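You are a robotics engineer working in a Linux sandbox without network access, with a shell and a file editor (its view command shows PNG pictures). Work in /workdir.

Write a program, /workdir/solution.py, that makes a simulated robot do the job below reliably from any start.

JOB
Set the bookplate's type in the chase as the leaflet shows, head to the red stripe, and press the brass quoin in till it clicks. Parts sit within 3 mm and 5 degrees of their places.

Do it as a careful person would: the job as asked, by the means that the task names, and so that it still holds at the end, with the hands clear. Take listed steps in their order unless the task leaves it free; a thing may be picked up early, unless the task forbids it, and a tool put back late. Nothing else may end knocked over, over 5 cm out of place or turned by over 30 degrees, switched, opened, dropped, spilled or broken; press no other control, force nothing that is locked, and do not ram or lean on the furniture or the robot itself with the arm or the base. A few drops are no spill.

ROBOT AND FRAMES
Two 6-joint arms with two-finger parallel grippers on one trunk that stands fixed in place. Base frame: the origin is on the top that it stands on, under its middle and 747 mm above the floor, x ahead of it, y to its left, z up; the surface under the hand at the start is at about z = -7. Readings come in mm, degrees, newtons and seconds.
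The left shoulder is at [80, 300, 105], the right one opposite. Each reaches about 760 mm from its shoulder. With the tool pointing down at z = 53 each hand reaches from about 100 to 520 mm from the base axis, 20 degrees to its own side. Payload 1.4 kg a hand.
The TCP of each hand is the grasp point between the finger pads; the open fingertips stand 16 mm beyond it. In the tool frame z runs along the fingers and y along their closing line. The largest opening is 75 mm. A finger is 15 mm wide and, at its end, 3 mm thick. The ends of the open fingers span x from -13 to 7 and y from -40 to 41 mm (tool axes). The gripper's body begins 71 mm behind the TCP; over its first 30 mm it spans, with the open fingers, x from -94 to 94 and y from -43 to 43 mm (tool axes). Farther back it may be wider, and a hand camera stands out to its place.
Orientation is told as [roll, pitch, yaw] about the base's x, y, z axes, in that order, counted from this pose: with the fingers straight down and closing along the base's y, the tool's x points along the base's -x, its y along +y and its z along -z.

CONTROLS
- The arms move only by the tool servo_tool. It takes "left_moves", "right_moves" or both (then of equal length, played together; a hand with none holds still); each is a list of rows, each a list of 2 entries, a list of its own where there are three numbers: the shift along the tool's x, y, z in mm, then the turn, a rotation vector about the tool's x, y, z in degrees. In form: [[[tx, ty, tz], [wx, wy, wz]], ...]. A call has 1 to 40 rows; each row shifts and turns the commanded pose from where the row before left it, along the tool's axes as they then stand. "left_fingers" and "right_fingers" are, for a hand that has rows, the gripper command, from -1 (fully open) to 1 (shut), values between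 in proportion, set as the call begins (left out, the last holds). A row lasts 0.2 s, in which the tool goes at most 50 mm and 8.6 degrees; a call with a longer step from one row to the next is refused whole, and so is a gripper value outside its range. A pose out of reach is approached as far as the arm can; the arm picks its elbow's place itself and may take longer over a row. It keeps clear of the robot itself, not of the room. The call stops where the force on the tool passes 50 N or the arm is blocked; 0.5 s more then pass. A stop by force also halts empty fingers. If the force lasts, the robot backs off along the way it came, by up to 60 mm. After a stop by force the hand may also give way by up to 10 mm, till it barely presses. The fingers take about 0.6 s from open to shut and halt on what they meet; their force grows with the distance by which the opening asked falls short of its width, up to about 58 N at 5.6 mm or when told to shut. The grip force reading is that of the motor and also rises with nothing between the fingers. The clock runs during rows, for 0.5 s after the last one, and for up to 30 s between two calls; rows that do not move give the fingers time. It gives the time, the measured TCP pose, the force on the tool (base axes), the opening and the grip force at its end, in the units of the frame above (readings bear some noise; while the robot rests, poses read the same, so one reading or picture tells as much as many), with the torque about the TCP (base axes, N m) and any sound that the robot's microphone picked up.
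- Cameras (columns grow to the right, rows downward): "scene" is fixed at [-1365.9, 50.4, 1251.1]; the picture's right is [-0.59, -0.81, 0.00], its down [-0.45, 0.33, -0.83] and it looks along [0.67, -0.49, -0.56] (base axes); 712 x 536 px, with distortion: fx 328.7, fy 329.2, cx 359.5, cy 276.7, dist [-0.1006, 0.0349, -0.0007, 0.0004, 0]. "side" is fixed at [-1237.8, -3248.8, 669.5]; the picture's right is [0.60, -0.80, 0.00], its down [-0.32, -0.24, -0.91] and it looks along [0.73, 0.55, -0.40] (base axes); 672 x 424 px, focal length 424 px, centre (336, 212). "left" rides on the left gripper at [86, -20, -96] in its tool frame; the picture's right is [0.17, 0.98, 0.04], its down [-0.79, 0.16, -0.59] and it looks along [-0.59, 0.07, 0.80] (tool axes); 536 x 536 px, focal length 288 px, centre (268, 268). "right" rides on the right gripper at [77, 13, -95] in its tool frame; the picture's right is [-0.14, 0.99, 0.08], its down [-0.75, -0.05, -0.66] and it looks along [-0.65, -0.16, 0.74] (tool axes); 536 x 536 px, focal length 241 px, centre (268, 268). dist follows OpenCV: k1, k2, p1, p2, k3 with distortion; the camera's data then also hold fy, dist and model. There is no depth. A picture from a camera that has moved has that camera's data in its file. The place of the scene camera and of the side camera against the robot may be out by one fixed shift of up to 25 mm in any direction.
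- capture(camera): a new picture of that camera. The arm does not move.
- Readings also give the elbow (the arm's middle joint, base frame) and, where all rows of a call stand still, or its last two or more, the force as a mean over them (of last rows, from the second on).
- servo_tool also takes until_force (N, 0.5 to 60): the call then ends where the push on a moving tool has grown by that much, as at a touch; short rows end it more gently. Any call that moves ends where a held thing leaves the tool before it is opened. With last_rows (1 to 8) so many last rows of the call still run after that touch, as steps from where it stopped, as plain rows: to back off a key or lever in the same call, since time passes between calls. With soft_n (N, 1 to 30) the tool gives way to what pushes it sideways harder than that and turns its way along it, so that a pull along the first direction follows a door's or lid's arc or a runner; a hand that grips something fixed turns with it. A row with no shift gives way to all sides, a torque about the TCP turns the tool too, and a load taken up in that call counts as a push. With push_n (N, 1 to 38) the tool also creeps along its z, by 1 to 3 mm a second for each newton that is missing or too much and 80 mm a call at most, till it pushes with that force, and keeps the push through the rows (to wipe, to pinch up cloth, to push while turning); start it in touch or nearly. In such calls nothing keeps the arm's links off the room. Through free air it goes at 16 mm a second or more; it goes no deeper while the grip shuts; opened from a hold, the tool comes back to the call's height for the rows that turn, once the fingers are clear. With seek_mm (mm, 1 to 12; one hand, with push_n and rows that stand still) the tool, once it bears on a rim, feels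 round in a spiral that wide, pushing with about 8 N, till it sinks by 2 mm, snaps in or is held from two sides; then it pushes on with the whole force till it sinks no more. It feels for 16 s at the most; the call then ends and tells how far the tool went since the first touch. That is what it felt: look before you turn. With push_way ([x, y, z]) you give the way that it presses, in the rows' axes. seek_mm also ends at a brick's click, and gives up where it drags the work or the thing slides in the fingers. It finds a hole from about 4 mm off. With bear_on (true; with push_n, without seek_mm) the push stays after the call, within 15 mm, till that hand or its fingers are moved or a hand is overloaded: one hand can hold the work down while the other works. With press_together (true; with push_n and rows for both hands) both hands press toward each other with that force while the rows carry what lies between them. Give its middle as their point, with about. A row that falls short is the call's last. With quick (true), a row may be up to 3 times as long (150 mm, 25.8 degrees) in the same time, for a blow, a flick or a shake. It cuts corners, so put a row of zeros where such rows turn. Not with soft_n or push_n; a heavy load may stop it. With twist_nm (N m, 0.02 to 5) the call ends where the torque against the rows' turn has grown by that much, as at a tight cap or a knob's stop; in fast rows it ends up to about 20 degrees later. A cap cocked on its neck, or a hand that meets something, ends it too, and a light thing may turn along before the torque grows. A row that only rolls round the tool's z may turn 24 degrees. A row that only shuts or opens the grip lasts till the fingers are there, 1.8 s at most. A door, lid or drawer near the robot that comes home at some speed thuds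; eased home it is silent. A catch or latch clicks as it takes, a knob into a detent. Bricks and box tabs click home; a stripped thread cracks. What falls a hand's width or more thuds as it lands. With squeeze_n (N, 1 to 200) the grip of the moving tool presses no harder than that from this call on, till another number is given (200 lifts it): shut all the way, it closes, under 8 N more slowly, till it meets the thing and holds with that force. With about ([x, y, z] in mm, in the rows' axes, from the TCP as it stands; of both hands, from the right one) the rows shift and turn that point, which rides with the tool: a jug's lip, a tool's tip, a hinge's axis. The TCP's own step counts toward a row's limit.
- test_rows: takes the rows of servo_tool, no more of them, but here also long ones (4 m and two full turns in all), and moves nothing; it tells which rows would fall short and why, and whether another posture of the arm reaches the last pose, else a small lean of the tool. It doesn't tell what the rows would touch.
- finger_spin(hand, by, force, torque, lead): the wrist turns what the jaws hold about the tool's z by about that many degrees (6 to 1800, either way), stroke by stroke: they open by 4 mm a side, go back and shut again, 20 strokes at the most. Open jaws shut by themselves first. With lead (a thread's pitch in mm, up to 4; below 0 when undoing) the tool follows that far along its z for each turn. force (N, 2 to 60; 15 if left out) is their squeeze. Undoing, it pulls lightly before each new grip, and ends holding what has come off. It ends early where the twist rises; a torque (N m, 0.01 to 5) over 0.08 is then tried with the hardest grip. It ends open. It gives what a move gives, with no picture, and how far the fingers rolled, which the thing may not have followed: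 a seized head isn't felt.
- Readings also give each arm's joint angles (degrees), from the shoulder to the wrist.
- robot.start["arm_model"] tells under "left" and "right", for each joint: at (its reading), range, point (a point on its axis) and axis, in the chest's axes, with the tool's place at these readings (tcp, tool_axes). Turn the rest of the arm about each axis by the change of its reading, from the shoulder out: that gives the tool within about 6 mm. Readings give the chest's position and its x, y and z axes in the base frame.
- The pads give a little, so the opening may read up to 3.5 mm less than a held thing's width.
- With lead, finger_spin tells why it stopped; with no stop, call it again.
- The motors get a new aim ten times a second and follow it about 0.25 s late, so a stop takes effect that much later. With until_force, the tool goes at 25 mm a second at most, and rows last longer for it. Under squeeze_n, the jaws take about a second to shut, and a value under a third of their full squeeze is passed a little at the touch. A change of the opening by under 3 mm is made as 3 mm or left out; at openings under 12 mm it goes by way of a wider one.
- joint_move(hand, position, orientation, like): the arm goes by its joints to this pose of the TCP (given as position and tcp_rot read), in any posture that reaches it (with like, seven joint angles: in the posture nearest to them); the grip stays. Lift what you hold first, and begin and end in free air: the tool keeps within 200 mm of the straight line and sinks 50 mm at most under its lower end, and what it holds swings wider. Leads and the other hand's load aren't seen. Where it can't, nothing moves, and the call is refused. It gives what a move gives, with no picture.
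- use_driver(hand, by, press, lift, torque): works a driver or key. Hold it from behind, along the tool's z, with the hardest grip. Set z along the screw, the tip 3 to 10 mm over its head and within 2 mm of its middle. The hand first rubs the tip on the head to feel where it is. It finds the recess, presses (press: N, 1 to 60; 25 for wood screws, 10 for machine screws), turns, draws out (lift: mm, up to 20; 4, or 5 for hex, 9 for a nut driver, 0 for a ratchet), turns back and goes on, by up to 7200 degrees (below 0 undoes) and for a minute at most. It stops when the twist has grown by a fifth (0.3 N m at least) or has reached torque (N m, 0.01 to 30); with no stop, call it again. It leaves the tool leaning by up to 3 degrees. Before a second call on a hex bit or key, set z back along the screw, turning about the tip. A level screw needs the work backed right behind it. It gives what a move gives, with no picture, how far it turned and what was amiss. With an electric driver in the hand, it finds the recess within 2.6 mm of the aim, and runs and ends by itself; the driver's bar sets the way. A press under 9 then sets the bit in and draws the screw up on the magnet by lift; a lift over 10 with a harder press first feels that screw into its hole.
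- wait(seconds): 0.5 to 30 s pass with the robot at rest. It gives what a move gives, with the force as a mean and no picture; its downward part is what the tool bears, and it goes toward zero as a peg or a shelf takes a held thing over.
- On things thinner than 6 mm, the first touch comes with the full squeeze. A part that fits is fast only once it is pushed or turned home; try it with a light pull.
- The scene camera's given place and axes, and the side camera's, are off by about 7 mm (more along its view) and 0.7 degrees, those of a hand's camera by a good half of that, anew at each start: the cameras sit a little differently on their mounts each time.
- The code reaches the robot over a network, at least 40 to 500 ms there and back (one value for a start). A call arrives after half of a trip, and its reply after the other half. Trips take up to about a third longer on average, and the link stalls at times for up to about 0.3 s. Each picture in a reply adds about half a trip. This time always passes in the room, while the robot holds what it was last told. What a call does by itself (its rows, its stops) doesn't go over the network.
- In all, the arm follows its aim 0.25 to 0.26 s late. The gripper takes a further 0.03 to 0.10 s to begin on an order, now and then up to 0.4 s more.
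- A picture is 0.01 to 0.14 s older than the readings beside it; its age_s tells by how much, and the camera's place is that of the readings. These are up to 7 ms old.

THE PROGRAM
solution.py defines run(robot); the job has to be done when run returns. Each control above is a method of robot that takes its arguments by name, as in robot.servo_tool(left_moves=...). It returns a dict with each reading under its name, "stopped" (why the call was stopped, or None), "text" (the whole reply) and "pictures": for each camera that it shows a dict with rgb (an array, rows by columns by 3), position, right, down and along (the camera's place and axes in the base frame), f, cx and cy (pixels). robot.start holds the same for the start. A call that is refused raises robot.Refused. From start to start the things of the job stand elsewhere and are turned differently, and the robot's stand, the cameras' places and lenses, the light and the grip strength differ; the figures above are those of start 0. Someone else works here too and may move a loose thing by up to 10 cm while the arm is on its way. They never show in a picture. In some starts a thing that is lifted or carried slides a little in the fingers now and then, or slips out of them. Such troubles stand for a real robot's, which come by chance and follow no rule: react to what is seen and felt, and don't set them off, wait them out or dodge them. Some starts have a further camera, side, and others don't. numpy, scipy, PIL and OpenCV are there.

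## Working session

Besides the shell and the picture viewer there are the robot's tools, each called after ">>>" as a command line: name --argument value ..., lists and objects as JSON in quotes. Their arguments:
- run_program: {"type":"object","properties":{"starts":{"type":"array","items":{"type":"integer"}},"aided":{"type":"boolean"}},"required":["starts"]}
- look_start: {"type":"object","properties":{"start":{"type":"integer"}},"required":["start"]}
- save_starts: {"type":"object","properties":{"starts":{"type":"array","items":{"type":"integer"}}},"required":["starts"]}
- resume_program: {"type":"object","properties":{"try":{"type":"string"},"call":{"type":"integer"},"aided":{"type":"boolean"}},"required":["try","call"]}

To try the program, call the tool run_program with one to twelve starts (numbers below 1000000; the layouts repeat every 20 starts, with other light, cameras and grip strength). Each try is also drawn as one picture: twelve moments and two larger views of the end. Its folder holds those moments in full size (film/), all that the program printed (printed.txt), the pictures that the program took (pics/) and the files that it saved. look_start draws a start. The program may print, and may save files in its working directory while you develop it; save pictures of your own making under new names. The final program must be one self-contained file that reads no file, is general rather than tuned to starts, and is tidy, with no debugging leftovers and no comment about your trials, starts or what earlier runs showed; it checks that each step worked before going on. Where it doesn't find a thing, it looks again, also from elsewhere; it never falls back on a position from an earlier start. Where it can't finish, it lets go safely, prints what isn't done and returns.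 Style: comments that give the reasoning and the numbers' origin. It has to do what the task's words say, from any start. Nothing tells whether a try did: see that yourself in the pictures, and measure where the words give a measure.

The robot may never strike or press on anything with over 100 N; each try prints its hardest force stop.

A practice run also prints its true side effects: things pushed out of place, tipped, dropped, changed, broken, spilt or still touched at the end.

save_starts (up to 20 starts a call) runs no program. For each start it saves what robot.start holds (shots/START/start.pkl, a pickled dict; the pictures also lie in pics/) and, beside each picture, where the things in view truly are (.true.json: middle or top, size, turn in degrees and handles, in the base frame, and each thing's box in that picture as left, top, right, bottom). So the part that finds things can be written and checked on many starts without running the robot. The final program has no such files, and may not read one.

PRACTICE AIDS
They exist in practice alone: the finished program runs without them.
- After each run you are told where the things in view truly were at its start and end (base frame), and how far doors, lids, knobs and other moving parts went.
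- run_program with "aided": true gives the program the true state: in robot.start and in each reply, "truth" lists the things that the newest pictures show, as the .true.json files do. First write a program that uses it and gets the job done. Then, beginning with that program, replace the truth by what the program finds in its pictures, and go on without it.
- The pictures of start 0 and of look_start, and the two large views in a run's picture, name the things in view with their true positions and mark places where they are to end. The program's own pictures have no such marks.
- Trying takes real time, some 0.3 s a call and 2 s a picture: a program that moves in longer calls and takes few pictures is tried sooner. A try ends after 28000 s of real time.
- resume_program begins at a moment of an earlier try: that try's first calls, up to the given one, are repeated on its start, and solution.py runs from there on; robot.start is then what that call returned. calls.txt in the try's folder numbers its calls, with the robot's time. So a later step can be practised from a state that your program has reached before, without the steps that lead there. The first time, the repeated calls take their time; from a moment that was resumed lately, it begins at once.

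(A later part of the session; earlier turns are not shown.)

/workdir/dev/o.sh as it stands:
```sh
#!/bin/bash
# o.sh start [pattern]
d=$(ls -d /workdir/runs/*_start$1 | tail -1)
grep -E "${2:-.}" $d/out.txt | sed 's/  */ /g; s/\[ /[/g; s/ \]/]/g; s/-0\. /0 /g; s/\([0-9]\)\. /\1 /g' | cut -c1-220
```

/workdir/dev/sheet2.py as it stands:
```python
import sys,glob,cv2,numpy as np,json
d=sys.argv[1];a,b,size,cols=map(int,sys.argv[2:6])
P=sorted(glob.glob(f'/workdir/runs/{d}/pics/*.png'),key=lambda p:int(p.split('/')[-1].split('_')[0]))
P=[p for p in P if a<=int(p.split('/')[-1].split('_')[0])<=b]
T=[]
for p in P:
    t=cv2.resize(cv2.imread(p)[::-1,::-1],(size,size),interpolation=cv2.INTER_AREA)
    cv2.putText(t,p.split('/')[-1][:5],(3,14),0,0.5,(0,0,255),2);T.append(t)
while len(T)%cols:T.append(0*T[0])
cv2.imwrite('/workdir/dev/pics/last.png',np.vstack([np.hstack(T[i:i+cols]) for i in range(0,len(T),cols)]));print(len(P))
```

>>> run_program --starts '[5000,5001,5003,5004,5005,5006,5007,5011,5015,5016,5017,5022]'

```text
start 5000: the program ran to its end; ended at 1597 s after 645 calls; force stops 0; side effects: none; picture: runs/036_start5000/film.png
truly, at the start (base frame, mm): type chase middle [335.0, -98.0, 4.0], turned -75.0 degrees; letter e block middle [199.0, 121.0, 4.0], turned 127.0 degrees; letter i block middle [399.0, 266.0, 4.0], turned -26.0 degrees; letter b block middle [121.0, 164.0, 4.0], turned 69.0 degrees; letter r block middle [296.0, 286.0, 4.0], turned -86.0 degrees; letter i block middle [509.0, -332.0, 4.0], turned -60.0 degrees; letter s block middle [139.0, -81.0, 4.0], turned -153.0 degrees; wooden reglet middle [380.0, -218.0, 3.0], turned -159.0 degrees; metal furniture bar middle [521.0, -210.0, 3.0], turned -74.0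 degrees; spring quoin middle [454.0, -38.0, 1.0], turned 106.0 degrees; letter f block middle [334.0, 217.0, 9.0], turned -77.0 degrees; letter p block middle [329.0, 160.0, 4.0], turned -103.0 degrees; linen cloth middle [414.0, -525.0, 14.0], its own corners [[384.0, -521.0, -6.0], [329.0, -613.0, 9.0], [532.0, -549.0, -6.0], [430.0, -457.0, -6.0]], 25% lying open; bookplate leaflet middle [582.0, 69.0, 116.0], turned -77.0 degrees; sample book leaflet middle [493.0, 230.0, -239.0], turned -51.0 degrees; wall shelf leaflet middle [533.0, -199.0, -239.0], turned -92.0 degrees
truly, at the end (base frame, mm): type chase middle [336.0, -98.0, 4.0], turned -75.0 degrees; star block middle [360.0, -49.0, 14.0], turned -75.0 degrees; letter e block middle [374.0, -101.0, 14.0], turned -75.0 degrees; letter x block middle [368.0, -78.0, 14.0], turned -75.0 degrees; star block middle [382.0, -129.0, 14.0], turned -75.0 degrees; letter b block middle [121.0, 164.0, 4.0], turned 69.0 degrees; letter r block middle [322.0, -88.0, 14.0], turned -75.0 degrees; wooden reglet middle [352.0, -94.0, 13.0], turned -75.0 degrees; metal furniture bar middle [521.0, -210.0, 3.0], turned -74.0 degrees; spring quoin middle [454.0, -38.0, 1.0], turned 106.0 degrees; letter f block middle [334.0, 217.0, 9.0], turned -77.0 degrees; letter p block middle [329.0, 160.0, 4.0], turned -103.0 degrees; linen cloth middle [414.0, -525.0, 14.0], its own corners [[384.0, -521.0, -6.0], [329.0, -613.0, 9.0], [532.0, -549.0, -6.0], [430.0, -457.0, -6.0]], 25% lying open
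Looking again, because the leaflet was not found.
Looking again, because the leaflet was not found.
Looking again, because the leaflet was not found.
Looking again, because the leaflet was not found.
Looking again, because the B is not where it was.
Looking again, because the work makes no headway.
Looking again, because the B is not where it was.
Looking again, because the B is not where it was.
Looking again, because the B is not where it was.
Looking again, because the work makes no headway.
Not done, because the B is not where it was. Still to be set: B, I, L, bar, quoin.

start 5001: the program ran to its end; ended at 1003 s after 548 calls; force stops 0; side effects: none; picture: runs/036_start5001/film.png
truly, at the start (base frame, mm): type chase middle [168.0, -9.0, 2.0], turned -88.0 degrees; star block middle [444.0, -257.0, 1.0], turned -143.0 degrees; letter e block middle [304.0, 237.0, 1.0], turned -42.0 degrees; letter x block middle [234.0, 421.0, 1.0], turned -132.0 degrees; star block middle [23.0, 455.0, 1.0], turned -97.0 degrees; letter l block middle [355.0, 524.0, 1.0], turned 161.0 degrees; letter b block middle [340.0, 376.0, 1.0], turned -21.0 degrees; letter r block middle [369.0, 104.0, 1.0], turned -114.0 degrees; letter s block middle [395.0, -222.0, 1.0], turned -27.0 degrees; wooden reglet middle [309.0, 101.0, 0.0], turned 95.0 degrees; metal furniture bar middle [270.0, -197.0, 0.0], turned -83.0 degrees; spring quoin middle [381.0, -138.0, -2.0], turned 153.0 degrees; letter p block middle [382.0, 273.0, 7.0], turned -109.0 degrees; marble bookend middle [477.0, -435.0, 58.0], turned -49.0 degrees; bookplate leaflet middle [535.0, 175.0, 127.0], turned -90.0 degrees; glue bottle middle [503.0, -156.0, 78.0], turned 106.0 degrees
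truly, at the end (base frame, mm): type chase middle [168.0, -9.0, 2.0], turned -88.0 degrees; star block middle [203.0, 34.0, 12.0], turned 92.0 degrees; letter e block middle [204.0, -20.0, 12.0], turned -88.0 degrees; letter x block middle [204.0, 4.0, 12.0], turned -88.0 degrees; star block middle [205.0, -49.0, 12.0], turned 92.0 degrees; letter l block middle [165.0, -57.0, 12.0], turned -88.0 degrees; letter i block middle [165.0, -40.0, 12.0], turned 92.0 degrees; letter b block middle [164.0, -21.0, 12.0], turned -88.0 degrees; letter r block middle [163.0, 4.0, 12.0], turned -88.0 degrees; letter i block middle [163.0, 24.0, 12.0], turned 92.0 degrees; letter s block middle [162.0, 40.0, 12.0], turned -88.0 degrees; wooden reglet middle [184.0, -8.0, 10.0], turned 92.0 degrees; metal furniture bar middle [139.0, -10.0, 10.0], turned 92.0 degrees; spring quoin middle [123.0, -10.0, 17.0], turned 92.0 degrees; linen cloth middle [259.0, -368.0, 11.0], its own corners [[230.0, -359.0, -9.0], [159.0, -439.0, 7.0], [370.0, -414.0, -9.0], [287.0, -305.0, -9.0]], 25% lying open; marble bookend middle [477.0, -435.0, 58.0], turned -49.0 degrees

start 5003: the program ran to its end; ended at 803 s after 493 calls; force stops 0; side effects: none; picture: runs/036_start5003/film.png
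truly, at the start (base frame, mm): type chase middle [197.0, 12.0, 3.0], turned -92.0 degrees; star block middle [328.0, 270.0, 3.0], turned -92.0 degrees; letter e block middle [365.0, 200.0, 3.0], turned 38.0 degrees; letter x block middle [277.0, -394.0, 3.0], turned -109.0 degrees; star block middle [443.0, 15.0, 3.0], turned 93.0 degrees; letter l block middle [481.0, 117.0, 3.0], turned 159.0 degrees; letter i block middle [439.0, -114.0, 3.0], turned -57.0 degrees; letter b block middle [227.0, 154.0, 3.0], turned -175.0 degrees; letter r block middle [316.0, -219.0, 3.0], turned 66.0 degrees; letter i block middle [228.0, -276.0, 3.0], turned 98.0 degrees; letter s block middle [232.0, 250.0, 3.0], turned -127.0 degrees; wooden reglet middle [380.0, -416.0, 1.0], turned -144.0 degrees; metal furniture bar middle [389.0, -94.0, 1.0], turned 71.0 degrees; spring quoin middle [233.0, -167.0, -1.0], turned -175.0 degrees; letter f block middle [313.0, 168.0, 3.0], turned -121.0 degrees; letter p block middle [419.0, 72.0, 6.0], turned -83.0 degrees
truly, at the end (base frame, mm): type chase middle [197.0, 12.0, 3.0], turned -92.0 degrees; star block middle [240.0, 58.0, 15.0], turned 88.0 degrees; letter e block middle [238.0, -3.0, 15.0], turned -92.0 degrees; letter x block middle [239.0, 24.0, 15.0], turned -92.0 degrees; star block middle [237.0, -35.0, 15.0], turned 88.0 degrees; letter l block middle [191.0, -41.0, 15.0], turned -92.0 degrees; letter i block middle [192.0, -22.0, 15.0], turned 88.0 degrees; letter b block middle [192.0, -1.0, 15.0], turned -92.0 degrees; letter r block middle [193.0, 28.0, 15.0], turned -92.0 degrees; letter i block middle [194.0, 50.0, 15.0], turned 88.0 degrees; letter s block middle [195.0, 68.0, 15.0], turned -92.0 degrees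; wooden reglet middle [216.0, 12.0, 13.0], turned -92.0 degrees; metal furniture bar middle [166.0, 14.0, 13.0], turned 88.0 degrees; spring quoin middle [147.0, 14.0, 21.0], turned -92.0 degrees; letter f block middle [313.0, 168.0, 3.0], turned -121.0 degrees; linen cloth middle [242.0, -552.0, 12.0], its own corners [[215.0, -539.0, -9.0], [133.0, -608.0, 7.0], [346.0, -614.0, -9.0], [280.0, -493.0, -9.0]], 25% lying open

start 5004: the program ran to its end; ended at 762 s after 504 calls; force stops 0; side effects: none; picture: runs/036_start5004/film.png
truly, at the start (base frame, mm): type chase middle [307.0, -78.0, 11.0], turned -105.0 degrees; star block middle [325.0, 304.0, 10.0], turned 167.0 degrees; letter e block middle [404.0, 221.0, 10.0], turned 179.0 degrees; letter x block middle [315.0, 93.0, 10.0], turned 28.0 degrees; star block middle [344.0, -257.0, 10.0], turned -51.0 degrees; letter l block middle [379.0, -358.0, 10.0], turned 92.0 degrees; letter i block middle [243.0, 196.0, 10.0], turned 74.0 degrees; letter b block middle [452.0, -49.0, 10.0], turned -172.0 degrees; letter r block middle [121.0, -20.0, 10.0], turned 179.0 degrees; letter i block middle [171.0, -214.0, 10.0], turned 33.0 degrees; letter s block middle [468.0, 37.0, 10.0], turned -12.0 degrees; wooden reglet middle [36.0, -80.0, 9.0], turned 169.0 degrees; metal furniture bar middle [257.0, -429.0, 9.0], turned 12.0 degrees; spring quoin middle [283.0, -302.0, 7.0], turned -103.0 degrees; letter f block middle [388.0, 160.0, 11.0], turned -113.0 degrees; spray bottle middle [528.0, 320.0, 133.0], turned -20.0 degrees
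truly, at the end (base frame, mm): type chase middle [307.0, -78.0, 11.0], turned -105.0 degrees; star block middle [334.0, -134.0, 22.0], turned 75.0 degrees; letter e block middle [342.0, -103.0, 22.0], turned -105.0 degrees; letter x block middle [349.0, -76.0, 22.0], turned -105.0 degrees; star block middle [358.0, -43.0, 22.0], turned 75.0 degrees; letter l block middle [288.0, -129.0, 22.0], turned -105.0 degrees; letter i block middle [312.0, -41.0, 22.0], turned 75.0 degrees; letter b block middle [299.0, -90.0, 22.0], turned -105.0 degrees; letter r block middle [306.0, -63.0, 22.0], turned -105.0 degrees; letter i block middle [293.0, -110.0, 22.0], turned -105.0 degrees; letter s block middle [317.0, -24.0, 22.0], turned -105.0 degrees; wooden reglet middle [324.0, -82.0, 20.0], turned -105.0 degrees; metal furniture bar middle [276.0, -70.0, 20.0], turned -105.0 degrees; spring quoin middle [259.0, -66.0, 28.0], turned -105.0 degrees; linen cloth middle [168.0, -532.0, 19.0], its own corners [[142.0, -516.0, -1.0], [53.0, -575.0, 15.0], [264.0, -605.0, -1.0], [212.0, -478.0, -1.0]], 25% lying open; letter f block middle [388.0, 160.0, 11.0], turned -113.0 degrees

start 5005: the program ran to its end; ended at 842 s after 536 calls; force stops 0; side effects: none; picture: runs/036_start5005/film.png
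truly, at the start (base frame, mm): type chase middle [358.0, 73.0, 3.0], turned 174.0 degrees; star block middle [218.0, 340.0, 3.0], turned 122.0 degrees; letter e block middle [170.0, 191.0, 3.0], turned -116.0 degrees; letter x block middle [174.0, -216.0, 3.0], turned 154.0 degrees; letter l block middle [341.0, -64.0, 3.0], turned 163.0 degrees; letter i block middle [441.0, 456.0, 3.0], turned 23.0 degrees; letter b block middle [196.0, 107.0, 3.0], turned 22.0 degrees; letter r block middle [135.0, 399.0, 3.0], turned 150.0 degrees; letter i block middle [318.0, -253.0, 3.0], turned 62.0 degrees; letter s block middle [367.0, 366.0, 3.0], turned 170.0 degrees; wooden reglet middle [400.0, -164.0, 2.0], turned -94.0 degrees; metal furniture bar middle [194.0, -99.0, 2.0], turned 131.0 degrees; spring quoin middle [620.0, -131.0, -1.0], turned 136.0 degrees; letter p block middle [404.0, 238.0, 8.0], turned -137.0 degrees; linen cloth middle [326.0, -387.0, 12.0], its own corners [[297.0, -378.0, -9.0], [228.0, -460.0, 7.0], [439.0, -430.0, -9.0], [353.0, -322.0, -9.0]], 25% lying open; letter f block middle [288.0, 382.0, 3.0], turned -67.0 degrees
truly, at the end (base frame, mm): type chase middle [358.0, 73.0, 3.0], turned 174.0 degrees; star block middle [306.0, 36.0, 15.0], turned 174.0 degrees; letter e block middle [339.0, 33.0, 15.0], turned 174.0 degrees; letter x block middle [367.0, 30.0, 15.0], turned 174.0 degrees; star block middle [401.0, 26.0, 15.0], turned 174.0 degrees; letter l block middle [303.0, 83.0, 15.0], turned 174.0 degrees; letter i block middle [396.0, 73.0, 15.0], turned -6.0 degrees; letter b block middle [344.0, 79.0, 15.0], turned 174.0 degrees; letter r block middle [373.0, 76.0, 15.0], turned 174.0 degrees; letter i block middle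 [323.0, 81.0, 15.0], turned 174.0 degrees; letter s block middle [415.0, 71.0, 15.0], turned 174.0 degrees; wooden reglet middle [357.0, 54.0, 13.0], turned -6.0 degrees; metal furniture bar middle [362.0, 105.0, 13.0], turned 174.0 degrees; spring quoin middle [363.0, 124.0, 21.0], turned -6.0 degrees; letter f block middle [288.0, 382.0, 3.0], turned -67.0 degrees; linen cloth middle [326.0, -387.0, 12.0], its own corners [[297.0, -378.0, -9.0], [228.0, -460.0, 7.0], [439.0, -430.0, -9.0], [353.0, -322.0, -9.0]], 25% lying open
Looking again, because the I is not where it was.
Looking again, because the I is not where it was.

start 5006: the program ran to its end; ended at 1040 s after 606 calls; force stops 0; side effects: none; picture: runs/036_start5006/film.png
truly, at the start (base frame, mm): type chase middle [295.0, -90.0, 7.0], turned 5.0 degrees; letter e block middle [331.0, 274.0, 6.0], turned 134.0 degrees; letter x block middle [173.0, -173.0, 6.0], turned 38.0 degrees; star block middle [369.0, 199.0, 6.0], turned -128.0 degrees; letter l block middle [8.0, 134.0, 6.0], turned -59.0 degrees; letter i block middle [228.0, 56.0, 6.0], turned 151.0 degrees; letter b block middle [228.0, 155.0, 6.0], turned -43.0 degrees; letter r block middle [274.0, 355.0, 6.0], turned -51.0 degrees; letter i block middle [352.0, -252.0, 6.0], turned 157.0 degrees; letter s block middle [484.0, 235.0, 6.0], turned 103.0 degrees; wooden reglet middle [334.0, -377.0, 5.0], turned 54.0 degrees; metal furniture bar middle [613.0, -327.0, 5.0], turned 14.0 degrees; spring quoin middle [422.0, -389.0, 3.0], turned 124.0 degrees; letter f block middle [327.0, 162.0, 13.0], turned -121.0 degrees; glue bottle middle [561.0, 405.0, 83.0], turned -133.0 degrees; letter p block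 middle [409.0, 126.0, 8.0], turned -94.0 degrees
truly, at the end (base frame, mm): type chase middle [295.0, -90.0, 7.0], turned 5.0 degrees; letter e block middle [304.0, -54.0, 16.0], turned 5.0 degrees; letter x block middle [280.0, -56.0, 16.0], turned 5.0 degrees; star block middle [250.0, -58.0, 16.0], turned -175.0 degrees; letter l block middle [342.0, -91.0, 16.0], turned 5.0 degrees; letter i block middle [325.0, -92.0, 16.0], turned 5.0 degrees; letter b block middle [307.0, -93.0, 16.0], turned 5.0 degrees; metal furniture bar middle [296.0, -118.0, 15.0], turned 5.0 degrees; spring quoin middle [298.0, -134.0, 22.0], turned -176.0 degrees; marble bookend middle [182.0, -541.0, 63.0], turned 159.0 degrees; letter f block middle [327.0, 162.0, 13.0], turned -121.0 degrees; linen cloth middle [391.0, -532.0, 17.0], its own corners [[361.0, -527.0, -4.0], [302.0, -615.0, 12.0], [508.0, -562.0, -4.0], [411.0, -465.0, -4.0]], 25% lying open; letter p block middle [409.0, 126.0, 8.0], turned -94.0 degrees; glue bottle middle [561.0, 405.0, 83.0], turned -133.0 degrees
Looking again, because the R is not where it was.
Looking again, because the left arm stopped in row 4 (left hand): the held thing left the tool; the commanded pose is now the measured one.
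Looking again, because the right arm fell short of its aim.

start 5007: the program ran to its end; ended at 936 s after 466 calls; force stops 0; side effects: none; picture: runs/036_start5007/film.png
truly, at the start (base frame, mm): type chase middle [358.0, -100.0, 6.0], turned -85.0 degrees; star block middle [267.0, 37.0, 6.0], turned 147.0 degrees; letter e block middle [205.0, -41.0, 6.0], turned -62.0 degrees; letter x block middle [370.0, 161.0, 6.0], turned -10.0 degrees; star block middle [175.0, 87.0, 6.0], turned 19.0 degrees; letter l block middle [264.0, 271.0, 6.0], turned -7.0 degrees; letter i block middle [361.0, 30.0, 6.0], turned 57.0 degrees; letter b block middle [294.0, -307.0, 6.0], turned 31.0 degrees; letter r block middle [474.0, -409.0, 6.0], turned -75.0 degrees; letter i block middle [208.0, 185.0, 6.0], turned 3.0 degrees; letter s block middle [345.0, 88.0, 6.0], turned 19.0 degrees; wooden reglet middle [206.0, -207.0, 4.0], turned 171.0 degrees; metal furniture bar middle [398.0, -259.0, 4.0], turned -18.0 degrees; spring quoin middle [578.0, -349.0, 2.0], turned 82.0 degrees; letter f block middle [265.0, 180.0, 12.0], turned -137.0 degrees; letter p block middle [420.0, 104.0, 5.0], turned -32.0 degrees
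truly, at the end (base frame, mm): type chase middle [358.0, -100.0, 6.0], turned -85.0 degrees; star block middle [401.0, -140.0, 16.0], turned 95.0 degrees; letter e block middle [398.0, -110.0, 16.0], turned -85.0 degrees; letter x block middle [395.0, -85.0, 16.0], turned -85.0 degrees; star block middle [392.0, -53.0, 16.0], turned 95.0 degrees; letter l block middle [359.0, -152.0, 16.0], turned -85.0 degrees; letter b block middle [355.0, -114.0, 16.0], turned -85.0 degrees; letter r block middle [353.0, -87.0, 16.0], turned -85.0 degrees; letter i block middle [357.0, -133.0, 16.0], turned -85.0 degrees; letter s block middle [349.0, -48.0, 16.0], turned -85.0 degrees; wooden reglet middle [375.0, -98.0, 15.0], turned -85.0 degrees; metal furniture bar middle [329.0, -103.0, 15.0], turned 95.0 degrees; spring quoin middle [311.0, -105.0, 22.0], turned -84.0 degrees; letter f block middle [265.0, 180.0, 12.0], turned -137.0 degrees; linen cloth middle [404.0, -552.0, 15.0], its own corners [[374.0, -547.0, -5.0], [316.0, -637.0, 10.0], [521.0, -580.0, -5.0], [422.0, -485.0, -5.0]], 25% lying open; letter p block middle [420.0, 104.0, 5.0], turned -32.0 degrees
Looking again, because the S is not where it was.

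start 5011: the program ran to its end; ended at 773 s after 490 calls; force stops 0; side effects: none; picture: runs/036_start5011/film.png
truly, at the start (base frame, mm): type chase middle [302.0, -68.0, 4.0], turned 8.0 degrees; letter e block middle [94.0, -170.0, 3.0], turned 27.0 degrees; letter x block middle [241.0, 80.0, 3.0], turned 49.0 degrees; star block middle [451.0, -164.0, 3.0], turned -17.0 degrees; letter l block middle [218.0, -266.0, 3.0], turned 148.0 degrees; letter i block middle [365.0, 381.0, 3.0], turned -114.0 degrees; letter b block middle [310.0, 311.0, 3.0], turned 12.0 degrees; letter r block middle [400.0, 117.0, 3.0], turned -147.0 degrees; letter i block middle [241.0, 412.0, 3.0], turned 22.0 degrees; letter s block middle [191.0, 165.0, 3.0], turned 19.0 degrees; wooden reglet middle [101.0, 19.0, 2.0], turned -86.0 degrees; metal furniture bar middle [450.0, -294.0, 2.0], turned 54.0 degrees; spring quoin middle [445.0, -40.0, 0.0], turned -85.0 degrees; letter p block middle [385.0, 245.0, 2.0], turned -123.0 degrees; linen cloth middle [362.0, -457.0, 12.0], its own corners [[332.0, -451.0, -8.0], [272.0, -540.0, 7.0], [478.0, -488.0, -8.0], [382.0, -390.0, -8.0]], 25% lying open; letter f block middle [236.0, 203.0, 8.0], turned -62.0 degrees
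truly, at the end (base frame, mm): type chase middle [302.0, -68.0, 4.0], turned 8.0 degrees; star block middle [249.0, -35.0, 15.0], turned -172.0 degrees; letter e block middle [310.0, -25.0, 15.0], turned 8.0 degrees; letter x block middle [283.0, -29.0, 15.0], turned 8.0 degrees; letter i block middle [266.0, -79.0, 15.0], turned -172.0 degrees; letter s block middle [247.0, -81.0, 15.0], turned 8.0 degrees; wooden reglet middle [299.0, -50.0, 14.0], turned -172.0 degrees; metal furniture bar middle [307.0, -101.0, 14.0], turned 9.0 degrees; spring quoin middle [310.0, -118.0, 21.0], turned -171.0 degrees; letter f block middle [236.0, 203.0, 8.0], turned -62.0 degrees; linen cloth middle [362.0, -457.0, 12.0], its own corners [[332.0, -451.0, -8.0], [272.0, -540.0, 7.0], [478.0, -488.0, -8.0], [382.0, -390.0, -8.0]], 25% lying open; letter p block middle [385.0, 245.0, 2.0], turned -123.0 degrees; glue bottle middle [344.0, 562.0, 79.0], turned 47.0 degrees; marble bookend middle [496.0, 516.0, 59.0], turned -92.0 degrees

start 5015: the program ran to its end; ended at 1148 s after 538 calls; force stops 0; side effects: none; picture: runs/036_start5015/film.png
truly, at the start (base frame, mm): type chase middle [306.0, -68.0, 12.0], turned -75.0 degrees; star block middle [393.0, -298.0, 12.0], turned 0.0 degrees; letter i block middle [490.0, -427.0, 12.0], turned -46.0 degrees; metal furniture bar middle [380.0, -247.0, 11.0], turned -164.0 degrees; spring quoin middle [545.0, -288.0, 8.0], turned -45.0 degrees; letter p block middle [330.0, 138.0, 11.0], turned -123.0 degrees; bookplate leaflet middle [530.0, 62.0, 143.0], turned -79.0 degrees; glue bottle middle [170.0, -417.0, 87.0], turned 17.0 degrees; linen cloth middle [395.0, -539.0, 21.0], its own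 corners [[365.0, -537.0, 0.0], [316.0, -633.0, 16.0], [514.0, -555.0, 0.0], [406.0, -470.0, 0.0]], 25% lying open; sample book leaflet middle [400.0, 246.0, -212.0], turned -75.0 degrees; wall shelf leaflet middle [525.0, -238.0, -212.0], turned -75.0 degrees
truly, at the end (base frame, mm): type chase middle [306.0, -68.0, 12.0], turned -75.0 degrees; letter l block middle [315.0, -122.0, 24.0], turned -75.0 degrees; metal furniture bar middle [275.0, -76.0, 22.0], turned -75.0 degrees; glue bottle middle [170.0, -417.0, 87.0], turned 17.0 degrees; letter f block middle [260.0, 203.0, 10.0], turned -86.0 degrees; letter p block middle [330.0, 138.0, 11.0], turned -123.0 degrees; linen cloth middle [395.0, -539.0, 21.0], its own corners [[365.0, -537.0, 0.0], [316.0, -633.0, 16.0], [514.0, -555.0, 0.0], [406.0, -470.0, 0.0]], 25% lying open; bookplate leaflet middle [530.0, 62.0, 143.0], turned -79.0 degrees
Looking again, because no free way was found for the left arm.
Looking again, because no free way was found for the left arm.
Looking again, because no free way was found for the left arm.
Looking again, because no free way was found for the left arm.
Looking again, because no free way was found for the left arm.
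Looking again, because no free way was found for the left arm.
Looking again, because no free way was found for the left arm.

start 5016: the program ran to its end; ended at 859 s after 508 calls; force stops 0; side effects: none; picture: runs/036_start5016/film.png
truly, at the start (base frame, mm): type chase middle [288.0, 115.0, 7.0], turned -114.0 degrees; letter l block middle [273.0, 408.0, 6.0], turned -151.0 degrees; wooden reglet middle [483.0, -140.0, 5.0], turned -79.0 degrees; spring quoin middle [389.0, -158.0, 3.0], turned -155.0 degrees; letter p block middle [339.0, 278.0, 7.0], turned -98.0 degrees; bookplate leaflet middle [519.0, 167.0, 118.0], turned -88.0 degrees; linen cloth middle [262.0, -353.0, 16.0], its own corners [[233.0, -345.0, -4.0], [165.0, -427.0, 12.0], [375.0, -394.0, -4.0], [288.0, -288.0, -4.0]], 25% lying open; sample book leaflet middle [465.0, 395.0, -237.0], turned -116.0 degrees
truly, at the end (base frame, mm): type chase middle [288.0, 115.0, 7.0], turned -114.0 degrees; star block middle [339.0, 139.0, 17.0], turned -114.0 degrees; letter e block middle [317.0, 89.0, 17.0], turned -114.0 degrees; letter x block middle [327.0, 111.0, 17.0], turned -114.0 degrees; star block middle [305.0, 63.0, 17.0], turned -114.0 degrees; letter l block middle [265.0, 72.0, 17.0], turned -114.0 degrees; letter i block middle [272.0, 88.0, 17.0], turned 66.0 degrees; letter b block middle [280.0, 106.0, 17.0], turned -114.0 degrees; letter r block middle [290.0, 129.0, 17.0], turned -114.0 degrees; letter i block middle [298.0, 147.0, 17.0], turned 66.0 degrees; letter s block middle [305.0, 162.0, 17.0], turned -114.0 degrees; wooden reglet middle [303.0, 109.0, 15.0], turned -114.0 degrees; metal furniture bar middle [263.0, 127.0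, 15.0], turned -114.0 degrees; spring quoin middle [248.0, 133.0, 22.0], turned -114.0 degrees; linen cloth middle [262.0, -353.0, 16.0], its own corners [[233.0, -345.0, -4.0], [165.0, -427.0, 12.0], [375.0, -394.0, -4.0], [288.0, -288.0, -4.0]], 25% lying open; letter p block middle [339.0, 278.0, 7.0], turned -98.0 degrees
Looking again, because the star is not where it was.

start 5017: the program ran to its end; ended at 887 s after 491 calls; force stops 0; side effects: none; picture: runs/036_start5017/film.png
truly, at the start (base frame, mm): type chase middle [381.0, 0.0, 12.0], turned -105.0 degrees; star block middle [430.0, 318.0, 12.0], turned 92.0 degrees; letter x block middle [433.0, 238.0, 12.0], turned -36.0 degrees; star block middle [222.0, -227.0, 12.0], turned 64.0 degrees; letter i block middle [301.0, 357.0, 12.0], turned 92.0 degrees; letter b block middle [567.0, 375.0, 12.0], turned 169.0 degrees; letter r block middle [519.0, -311.0, 12.0], turned -136.0 degrees; letter i block middle [483.0, -372.0, 12.0], turned -10.0 degrees; letter s block middle [464.0, 188.0, 12.0], turned -16.0 degrees; wooden reglet middle [383.0, -166.0, 10.0], turned 9.0 degrees; metal furniture bar middle [273.0, -324.0, 10.0], turned 152.0 degrees; spring quoin middle [394.0, -272.0, 8.0], turned 88.0 degrees; letter f block middle [325.0, 291.0, 16.0], turned -65.0 degrees; letter p block middle [379.0, 180.0, 11.0], turned -150.0 degrees; marble bookend middle [398.0, 509.0, 67.0], turned 157.0 degrees; linen cloth middle [322.0, -481.0, 21.0], its own corners [[293.0, -471.0, 0.0], [222.0, -551.0, 16.0], [433.0, -527.0, 0.0], [351.0, -417.0, 0.0]], 25% lying open
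truly, at the end (base frame, mm): type chase middle [381.0, 0.0, 12.0], turned -105.0 degrees; star block middle [409.0, -55.0, 24.0], turned -105.0 degrees; letter e block middle [417.0, -24.0, 24.0], turned -105.0 degrees; letter x block middle [425.0, 2.0, 24.0], turned -105.0 degrees; star block middle [434.0, 35.0, 24.0], turned 75.0 degrees; letter l block middle [363.0, -51.0, 24.0], turned -105.0 degrees; letter i block middle [387.0, 38.0, 24.0], turned -105.0 degrees; letter b block middle [373.0, -12.0, 24.0], turned -105.0 degrees; letter r block middle [381.0, 16.0, 24.0], turned -105.0 degrees; letter i block middle [368.0, -32.0, 24.0], turned 75.0 degrees; letter s block middle [392.0, 56.0, 24.0], turned -105.0 degrees; wooden reglet middle [399.0, -4.0, 22.0], turned 75.0 degrees; metal furniture bar middle [351.0, 10.0, 22.0], turned -105.0 degrees; spring quoin middle [333.0, 14.0, 30.0], turned 75.0 degrees; linen cloth middle [322.0, -481.0, 21.0], its own corners [[293.0, -471.0, 0.0], [222.0, -551.0, 16.0], [433.0, -527.0, 0.0], [351.0, -417.0, 0.0]], 25% lying open; marble bookend middle [398.0, 509.0, 67.0], turned 157.0 degrees

start 5022: the program ran to its end; ended at 759 s after 472 calls; force stops 0; side effects: none; picture: runs/036_start5022/film.png
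truly, at the start (base frame, mm): type chase middle [357.0, -32.0, 10.0], turned 167.0 degrees; star block middle [367.0, 95.0, 10.0], turned 162.0 degrees; letter e block middle [445.0, -280.0, 10.0], turned -85.0 degrees; letter x block middle [333.0, 321.0, 10.0], turned -74.0 degrees; letter l block middle [525.0, 222.0, 10.0], turned 178.0 degrees; letter i block middle [234.0, 73.0, 10.0], turned 155.0 degrees; letter r block middle [481.0, -328.0, 10.0], turned 8.0 degrees; letter s block middle [531.0, 322.0, 10.0], turned 65.0 degrees; metal furniture bar middle [299.0, -248.0, 8.0], turned -103.0 degrees; spring quoin middle [407.0, -201.0, 6.0], turned -51.0 degrees; letter f block middle [447.0, 259.0, 15.0], turned -102.0 degrees; letter p block middle [397.0, 192.0, 11.0], turned -45.0 degrees; linen cloth middle [224.0, -435.0, 19.0], its own corners [[198.0, -420.0, -1.0], [110.0, -482.0, 15.0], [322.0, -505.0, -1.0], [266.0, -380.0, -1.0]], 25% lying open; marble bookend middle [511.0, 512.0, 66.0], turned 145.0 degrees; bookplate leaflet middle [639.0, 22.0, 136.0], turned -104.0 degrees; sample book leaflet middle [567.0, 270.0, -219.0], turned -88.0 degrees
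truly, at the end (base frame, mm): type chase middle [357.0, -32.0, 10.0], turned 167.0 degrees; star block middle [307.0, -59.0, 21.0], turned 167.0 degrees; letter e block middle [336.0, -66.0, 21.0], turned 167.0 degrees; letter x block middle [361.0, -72.0, 21.0], turned 167.0 degrees; star block middle [392.0, -79.0, 21.0], turned -13.0 degrees; letter l block middle [309.0, -16.0, 21.0], turned 167.0 degrees; letter i block middle [392.0, -36.0, 21.0], turned -13.0 degrees; letter b block middle [346.0, -25.0, 21.0], turned 167.0 degrees; letter r block middle [372.0, -31.0, 21.0], turned 167.0 degrees; letter i block middle [327.0, -20.0, 21.0], turned -13.0 degrees; letter s block middle [409.0, -40.0, 21.0], turned 167.0 degrees; wooden reglet middle [354.0, -48.0, 19.0], turned -13.0 degrees; metal furniture bar middle [365.0, -3.0, 19.0], turned -13.0 degrees; spring quoin middle [368.0, 14.0, 26.0], turned 167.0 degrees; linen cloth middle [224.0, -435.0, 19.0], its own corners [[198.0, -420.0, -1.0], [110.0, -482.0, 15.0], [322.0, -505.0, -1.0], [266.0, -380.0, -1.0]], 25% lying open; letter p block middle [397.0, 192.0, 11.0], turned -45.0 degrees
Looking again, because the X is not where it was.
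```

```bash
cd /workdir && bash dev/o.sh 5000 "Trouble|stock|plan|see |gone|lead|strangers|shove" | cut -c1-170 | head -120; python3 dev/sheet2.py 036_start5000 1 36 240 6
```

```text
 34 60 Trouble Trouble('the leaflet was not found') ['survey', '__init__', '__init__']
 68 122 Trouble Trouble('the leaflet was not found') ['survey', '__init__', '__init__']
102 186 Trouble Trouble('the leaflet was not found') ['survey', '__init__', '__init__']
136 249 Trouble Trouble('the leaflet was not found') ['survey', '__init__', '__init__']
170 312 stock 0.92 quoin:0.83[0 1 -0.] B:0.55[0 -1 0.] missing [] lumps 3
170 312 plan star right 0.29 take 0.08 goal 0 0 16.0
173 349 see star True [-0.2 0.2 0 0 0 -179.6] 0.9
194 374 plan X right 0.44 take 0.15 goal 0 0 16.0
196 379 see X True [0.2 -0.2 0 0 0 0.] 0.85
196 379 lead X 5.34
215 404 plan E right 1.37 take 0.54 goal 0 0 16.0
217 413 see E True [0.3 -0.1 0 0 0 0.4] 0.71
237 443 plan star right 0.41 take 0.18 goal 0 0 16.0
239 449 see star True [-0.2 -0.2 0 0 0 0.3] 0.93
261 476 plan reglet right 0.6 take 0.26 goal 0 0 16.0
263 481 see reglet True [0.2 0 0 0 0 -0.] 0.76
304 534 plan S right 0.16 take 0.07 goal 0 0 16.0
306 538 see S True [-0.3 0.1 0 0 0 0.5] 0.88
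306 538 lead S 1.6
325 562 plan I left 2.06 take 1.39 goal 0 0 16.0
328 572 see I True [0.3 0 0 0 0 -179.7] 0.67
349 599 plan R left 1.02 take 0.67 goal 0 0 16.0
351 604 see R True [0.5 0 0 0 0 -0.5] 0.77
373 632 plan B right 3.46 take 1.07 [160 20.] 0 0 16.0
376 656 see B True [-0.3 0 17.1 0 179.9 0.] 0.56
376 656 plan B left 3.25 take 0.84 [200 -160.] 0 0 16.0
379 679 see B True [0.4 0 -0.9 0 -1.8 -0.] 0.35
379 679 Trouble Trouble('the B is not where it was') ['advance', 'bring_on', 'see_loose']
386 695 gone []
386 695 stock 0.92 quoin:0.83[0 1 -0.] missing ['B'] lumps 5
419 756 gone []
419 756 stock 0.92 quoin:0.83[0 1 -0.] B:0.51[0 1 0.] missing [] lumps 5
419 756 plan B right 3.37 take 1.07 [160 20.] 0 0 16.0
422 795 see B True [0.5 0 17 180 0 -2.4] 0.57
422 795 plan B left 3.34 take 0.61 [160 20.] 0 0 16.0
425 818 see B True [0.1 0 16.5 -180 0 -1.5] 0.52
425 818 plan B right 3.29 take 1.09 [200 -160.] 0 0 16.0
428 838 see B True [-0.3 0 16.5 0 178.9 -0.] 0.59
428 838 plan B left 3.24 take 0.62 [160 20.] 0 0 16.0
431 858 see B True [0.1 0 16.4 0 -178.8 -0.] 0.5
431 858 plan B right 3.29 take 1.09 [200 -160.] 0 0 16.0
434 879 see B True [-0.3 0 16.4 180 0 2.2] 0.58
434 879 plan B left 3.35 take 0.62 [300 70.] 0 0 16.0
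437 899 see B True [0 0 16.5 0 179 0.] 0.52
437 899 Trouble Trouble('the work makes no headway') []
444 916 gone []
444 916 stock 0.92 quoin:0.83[0 1 -0.] B:0.51[0 -1 0.] missing [] lumps 5
444 916 plan B right 3.38 take 1.09 [200 -160.] 0 0 16.0
447 935 see B True [0.2 0 16.4 -180 0 1.3] 0.59
447 935 plan B left 4.6 take 0.31 [134.57 -80.6] 0 0 16.0
450 954 see B True [-0.4 0 -2.7 0 0.1 0.] 0.43
450 954 Trouble Trouble('the B is not where it was') ['advance', 'bring_on', 'see_loose']
457 968 gone []
457 968 stock 0.92 quoin:0.83[0 1 -0.] missing ['B'] lumps 6
490 1028 gone []
490 1028 stock 0.92 quoin:0.83[0 1 -0.] missing ['B'] lumps 1
494 1060 gone []
494 1060 stock 0.92 quoin:0.83[0 1 -0.] missing ['B'] lumps 1
499 1076 gone []
499 1076 stock 0.92 quoin:0.83[0 1 -0.] missing ['B'] lumps 1
504 1092 gone []
504 1092 stock 0.92 quoin:0.83[0 1 -0.] missing ['B'] lumps 1
509 1116 gone []
509 1116 stock 0.92 quoin:0.83[0 1 -0.] missing ['B'] lumps 3
513 1131 gone []
513 1131 stock 0.92 quoin:0.83[0 1 -0.] missing ['B'] lumps 4
517 1142 gone []
517 1142 stock 0.92 quoin:0.83[0 1 -0.] B:0.60[-1 0 0.] missing [] lumps 4
517 1142 plan B left 3.05 take 0.82 [140 -90.] 0 0 16.0
520 1164 see B False [0 8.7 29.2 -174.3 0 0.] 0.29
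520 1164 Trouble Trouble('the B is not where it was') ['advance', 'bring_on', 'see_loose']
528 1184 gone []
528 1184 stock 0.92 quoin:0.83[0 1 -0.] missing ['B'] lumps 4
561 1261 gone []
561 1261 stock 0.92 quoin:0.83[0 1 -0.] B:0.54[0 1 0.] missing [] lumps 3
561 1261 plan B right 3.27 take 1.07 [200 -160.] 0 0 16.0
563 1296 see B True [0.8 0 17.1 0 179.9 -0.] 0.57
563 1296 plan B left 4.63 take 2.42 [160 20.] 0 0 16.0
568 1320 plan B left 4.63 take 2.42 [160 20.] 0 0 16.0
570 1336 see B True [0.1 0 16.2 180 0 -2.3] 0.55
570 1336 plan B right 3.38 take 1.09 [200 -160.] 0 0 16.0
573 1354 see B True [0.3 0 16.1 0 -178.9 -0.] 0.56
573 1354 plan B left 4.56 take 2.22 [200 -160.] 0 0 16.0
578 1377 plan B left 4.56 take 2.22 [200 -160.] 0 0 16.0
580 1387 see B True [0.3 0 -1 0 -0.5 -0.] 0.34
580 1387 Trouble Trouble('the B is not where it was') ['advance', 'bring_on', 'see_loose']
587 1405 gone []
587 1405 stock 0.92 quoin:0.83[0 1 -0.] missing ['B'] lumps 4
587 1405 Trouble Trouble('the work makes no headway') []
594 1420 gone []
594 1420 stock 0.92 quoin:0.83[0 1 -0.] missing ['B'] lumps 5
627 1480 gone []
627 1480 stock 0.92 quoin:0.83[0 1 -0.] B:0.51[0 1 0.] missing [] lumps 4
627 1480 plan B right 3.27 take 1.07 [200 -160.] 0 0 16.0
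630 1517 see B True [0 0 16.8 0 -179 0.] 0.56
630 1517 plan B left 4.63 take 2.42 [160 20.] 0 0 16.0
635 1540 plan B left 4.48 take 0.24 [224.57 150.6] 0 0 16.0
637 1552 see B True [1.7 0 16.8 0 179.2 0.] 0.5
637 1552 plan B right 3.27 take 1.07 [200 -160.] 0 0 16.0
640 1571 see B True [1.8 0 16.8 0 -178.7 0.] 0.56
640 1571 plan B left 4.48 take 0.24 [224.57 150.6] 0 0 16.0
643 1590 see B True [1.5 0 16.9 -180 0 -1.7] 0.47
643 1590 Trouble Trouble('the B is not where it was') ['advance', 'bring_on', 'see_loose']
13
```

View /workdir/dev/pics/last.png

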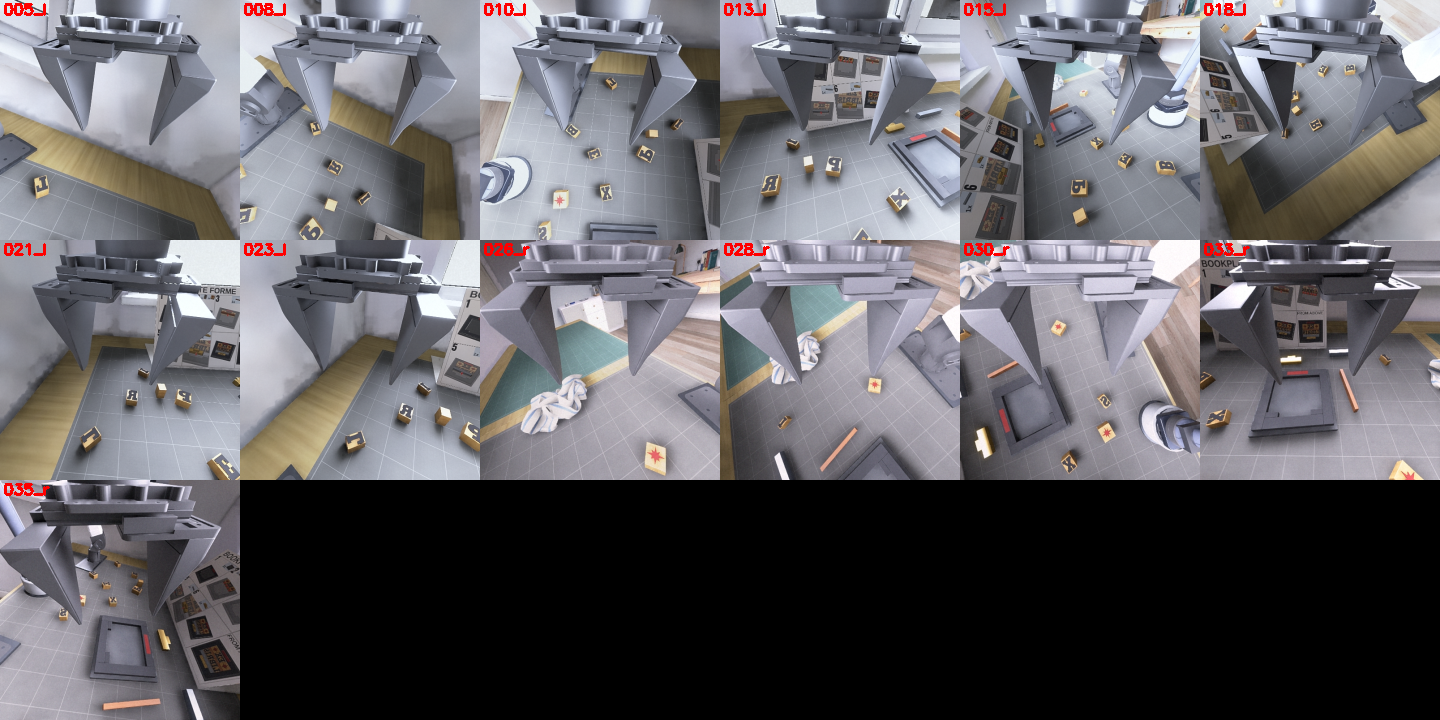

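```bash
cd /workdir && cat dev/src/80_room.py
```

```text
# ======================================================================================
# Where there is room. The leaflet is found by its outline. Bottles, bookends, cloth and
# walls are all paler than the mat: they are where most views see something pale.
# ======================================================================================

ROOM = np.array([[-200.0, -720.0], [860.0, 800.0]])
FOOT_PLATE = centred(86, 216, 22)  # under each arm


def cells_of(points, table, step):
    """Index into a 2-D or 3-D table over the room."""
    index = ((points[..., :table.ndim] - np.r_[ROOM[0], 0][:table.ndim]) / step + 0.5).astype(int)
    return tuple(np.moveaxis(np.clip(index, 0, np.array(table.shape) - 1), -1, 0))


def is_grey(hues):
    """Neither as orange as the bench nor as green as the other mat."""
    return (hues.sum(-1) < 0.3) & (hues @ [-1, 1] < 0.25)


def bare_mat(view, grid):
    """The corners of those quarters of the mat's cells of which the view shows both ruled sides."""
    ruling = np.zeros(view.rgb.shape[:2], np.uint8)
    cv2.polylines(ruling, list(np.int32(view.pieces[is_grey(view.piece_hues - view.tint)].round())), False, 1, 3)
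    crossings, ways = np.array(list(itertools.product(itertools.product(range(-18, 19), repeat=2),
                                                      itertools.product((-0.5, 0.5), repeat=2)))).swapaxes(0, 1)

    def in_quarters(shares):
        return (crossings[:, None] + ways[:, None] * shares) * GRID_PITCH @ grid[:3, :2].T + grid[:3, 3]

    seen = True
    for side in np.eye(2):
        points = in_quarters(np.outer(np.linspace(0.2, 1, 5), side))
        seen &= (sample(ruling, view.project(points)) * view.shows(points)).sum(1) >= 4
    return in_quarters([[0, 0], [1, 0], [1, 1], [0, 1]])[seen]


def foreignness(view, quarters):
    """How likely each pixel shows something that stands on the bench: 0 for wood, the green mat, and the grey
    mat as far as it goes on from its ruled quarters without an edge; 1 for what is paler than that; else 0.6."""
    small = cv2.resize(cv2.medianBlur(view.rgb, 9), None, fx=0.25, fy=0.25, interpolation=cv2.INTER_AREA)
    level, grey, square = np.log(small.mean(2, dtype=np.float32) + 20), is_grey(hue(small) - view.tint), np.ones((3, 3))
    ruled = np.zeros_like(level)
    for quarter in view.project(quarters):
        cv2.fillConvexPoly(ruled, np.int32(quarter - 1.5), 1, shift=2)
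    smooth = grey & (view.open_sight[2::4, 2::4] > 0) & (cv2.morphologyEx(level, cv2.MORPH_GRADIENT, square) < 0.08)
    regions, count = ndimage.label(ndimage.binary_opening(smooth, square))
    mat = np.float32(np.r_[0, ndimage.mean(ruled, regions, 1 + np.arange(count)) > 0.1][regions])
    total, weight = (sum(cv2.GaussianBlur(image, (0, 0), width) / width**2 for width in (3, 10, 40))
                     for image in (mat * level, mat))
    foreign = np.clip(0.6 + 2 * (level - total / (weight + 1e-20)), 0.6, 1) * grey * (1 - cv2.dilate(mat, square))
    return cv2.resize(foreign, tuple(view.size))


class Leaflet:
    """A board of 430 by 308 mm that leans back by 30 degrees. Its foot is a long pale edge that faces the robot."""

    BOARD = np.array([[-215, 154, 272], [-215, 0, 4.7], [215, 0, 4.7], [215, 154, 272]])
    DEPTH = 200  # with its prop

    def __init__(self, views, grid):
        outline = Shape()
        for (a, b), outward in zip(itertools.pairwise(self.BOARD), ((-1, 0, 0), (0, -1, 0), (1, 0, 0))):
            outline.line(a, b, [(0, -0.87, 0.5)] * 2, outward, step=12)

        def best_of(guesses):
            fits = [(fit_edges(views, outline.scaled(size), pose, [20, 8, 0, 0, 0, 3, 0.04], reach=16), size)
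                    for pose, size in guesses]
            return max(fits, key=lambda pair: pair[0].score * (pair[0].count > 100))

        fit, size = best_of((pose, 0.9) for pose in self.pale_edges(views, grid))
        fit, size = best_of((fit.pose @ shift(x), size) for x in range(-50, 51, 20) for size in (0.92, 1.02))
        # It may have caught on the printed frame, 10 mm inside either side.
        fit, size = best_of((fit.pose @ shift(x), size * fit.size + more) for x in (-5, 0, 5) for more in (0, 0.025, 0.05))
        say('leaflet', fit.score, size * fit.size, fit.pose[:2, 3], yaw_of(fit.pose))  #D
        if fit.score < 0.4:
            raise Trouble("the leaflet was not found")
        self.frame = fit.pose @ np.diag([size * fit.size] * 3 + [1])

    def pale_edges(self, views, grid):
        """Poses along the four clearest edges of the board's length, with grey in front and pale behind."""
        points = level_grid(BENCH + [[250, 0], [100, 0]], 5.0, self.BOARD[1, 2])
        pale = np.float32(from_above(views, points, lambda view: foreignness(view, bare_mat(view, grid)) ** 2))
        wood = np.float32(from_above(views, points, warmth))
        yaws, matches = np.arange(-150, -29, 3), []
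        for yaw in yaws:
            behind, before = (cv2.line(np.zeros((91, 91), np.float32), *np.int32(45.5 + ends[:, 1::-1]), 1, 2)
                              for ends in carry(turn(2, yaw), [[[-42, y, 0], [42, y, 0]] for y in (2, -3)]))
            matches.append((cv2.filter2D(pale, -1, behind - before) - cv2.filter2D(wood, -1, before)) / behind.sum())
        match, yaw = np.max(matches, axis=0), yaws[np.argmax(matches, axis=0)]
        peaks = np.argwhere(match == ndimage.maximum_filter(match, 21))
        return [flat(*points[i, j, :2], 0, yaw[i, j]) for i, j in peaks[np.argsort(-match[tuple(peaks.T)])[:4]]]

    def height_at(self, spots, margin):
        x, y, _ = np.moveaxis(carry(inv(self.frame), spots), -1, 0)
        height = np.interp(y + margin, self.BOARD[2:, 1], [0, self.BOARD[3, 2]]) * self.frame[2, 2]
        return height * (abs(x) < self.BOARD[3, 0] + margin) * (y < self.DEPTH + margin)

    def hides(self, point):
        """True behind the board, where its own pictures seem to lie when they are taken for things on the bench."""
        x, y, _ = carry(inv(self.frame), point)
        return y > 0 and abs(x) < self.BOARD[3, 0] + y

    def mask(self, view):
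        """1 where the view shows the board."""
        edges = np.linspace(self.BOARD[:2], self.BOARD[:1:-1], 20)
        points = carry(self.frame, np.linspace(edges[:, 0], edges[:, 1], 20))
        ahead, mask = points[(points - view.eye) @ view.pose[:3, 2] > 10], np.zeros(view.rgb.shape[:2], np.float32)
        return cv2.fillConvexPoly(mask, cv2.convexHull(np.int32(view.project(ahead))), 1) if len(ahead) else mask


class Room:
    STEP = 10.0

    def __init__(self, views, grid):
        self.grid, self.leaflet, self.spots = grid, Leaflet(views, grid), level_grid(ROOM, self.STEP, 0.0)
        self.levels = np.arange(30, 300, 20)  # from just over the parts, of which some are pale too
        self.air = self.spots[:, :, None] + np.outer(self.levels, [0, 0, 1])
        self.votes, self.voices = np.zeros((2, *self.air.shape[:3]), np.float32)
        self.ruled, self.known = np.zeros((2, *self.spots.shape[:2]), bool)
        self.cameras, self.open_mat, self.doubt = [], None, None
        for view in views:
            self.take_in(view)

    def take_in(self, view):
        """Let a view vote on every cell of air that it shows, unless a like view has done so."""
        if not view.on_grid or any(max(np.divide(apart(view.pose, pose), (60, 20))) < 1 for pose in self.cameras):
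            return
        quarters = bare_mat(view, self.grid)
        if len(quarters) < 6:
            return
        self.cameras.append(view.pose)
        self.ruled[cells_of(quarters, self.ruled, self.STEP)] = True
        shown = view.shows(self.air)
        pixels = tuple(np.int32(view.project(self.air[shown]) + 0.5).T[::-1])
        # Against the leaflet nothing can be told.
        voice = (1 - self.leaflet.mask(view)[pixels]) * np.minimum(300 / norm(self.air[shown] - view.eye), 1) ** 2
        self.voices[shown] += voice
        self.votes[shown] += voice * foreignness(view, quarters)[pixels]

    def settle(self, stock):
        """Work out for each cell of air how likely it is taken up, with a soft rim of about 20 mm."""
        self.known |= stock.chase.covers(self.spots, 15)
        for thing in stock.lying:
            self.known |= thing.distance_to(self.spots) < 18
        for side in SIDE:
            self.known |= (abs(self.spots - foot_of(side))[..., :2] < FOOT_PLATE[1, :2] + 15).all(2)
        share = (self.votes + 0.13) / (self.voices + 0.25)  # what no view shows comes out slightly doubtful
        solid = np.clip((share - 0.45) / 0.3, 0, 1) * ~self.known[..., None]
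        solid = np.minimum.accumulate(solid, axis=2)  # nothing floats
        heights = np.arange(0, 400, self.STEP)
        solid = solid[..., abs(heights[:, None] - self.levels).argmin(1)] * (heights < 300)
        solid += 2 * (heights < self.leaflet.height_at(self.spots, 0)[..., None])
        self.open_mat = ndimage.binary_closing(self.ruled, np.ones((12, 12))) & (solid[..., 0] < 0.3)
        # Window sills overhang the bench at wrist height, from 80 mm beyond the ruling's far and left ends.
        local = carry(inv(self.grid), self.spots)[..., :2]
        solid[(local > np.percentile(local[self.ruled], 98, axis=0) + 80).any(2), 9:] = 1
        for lump in stock.lumps:  # often only one flank of it was seen
            solid[norm(self.spots - lump) < 35, :5] += 0.3
        self.doubt = ndimage.gaussian_filter(np.float32(solid), 1.2)
```

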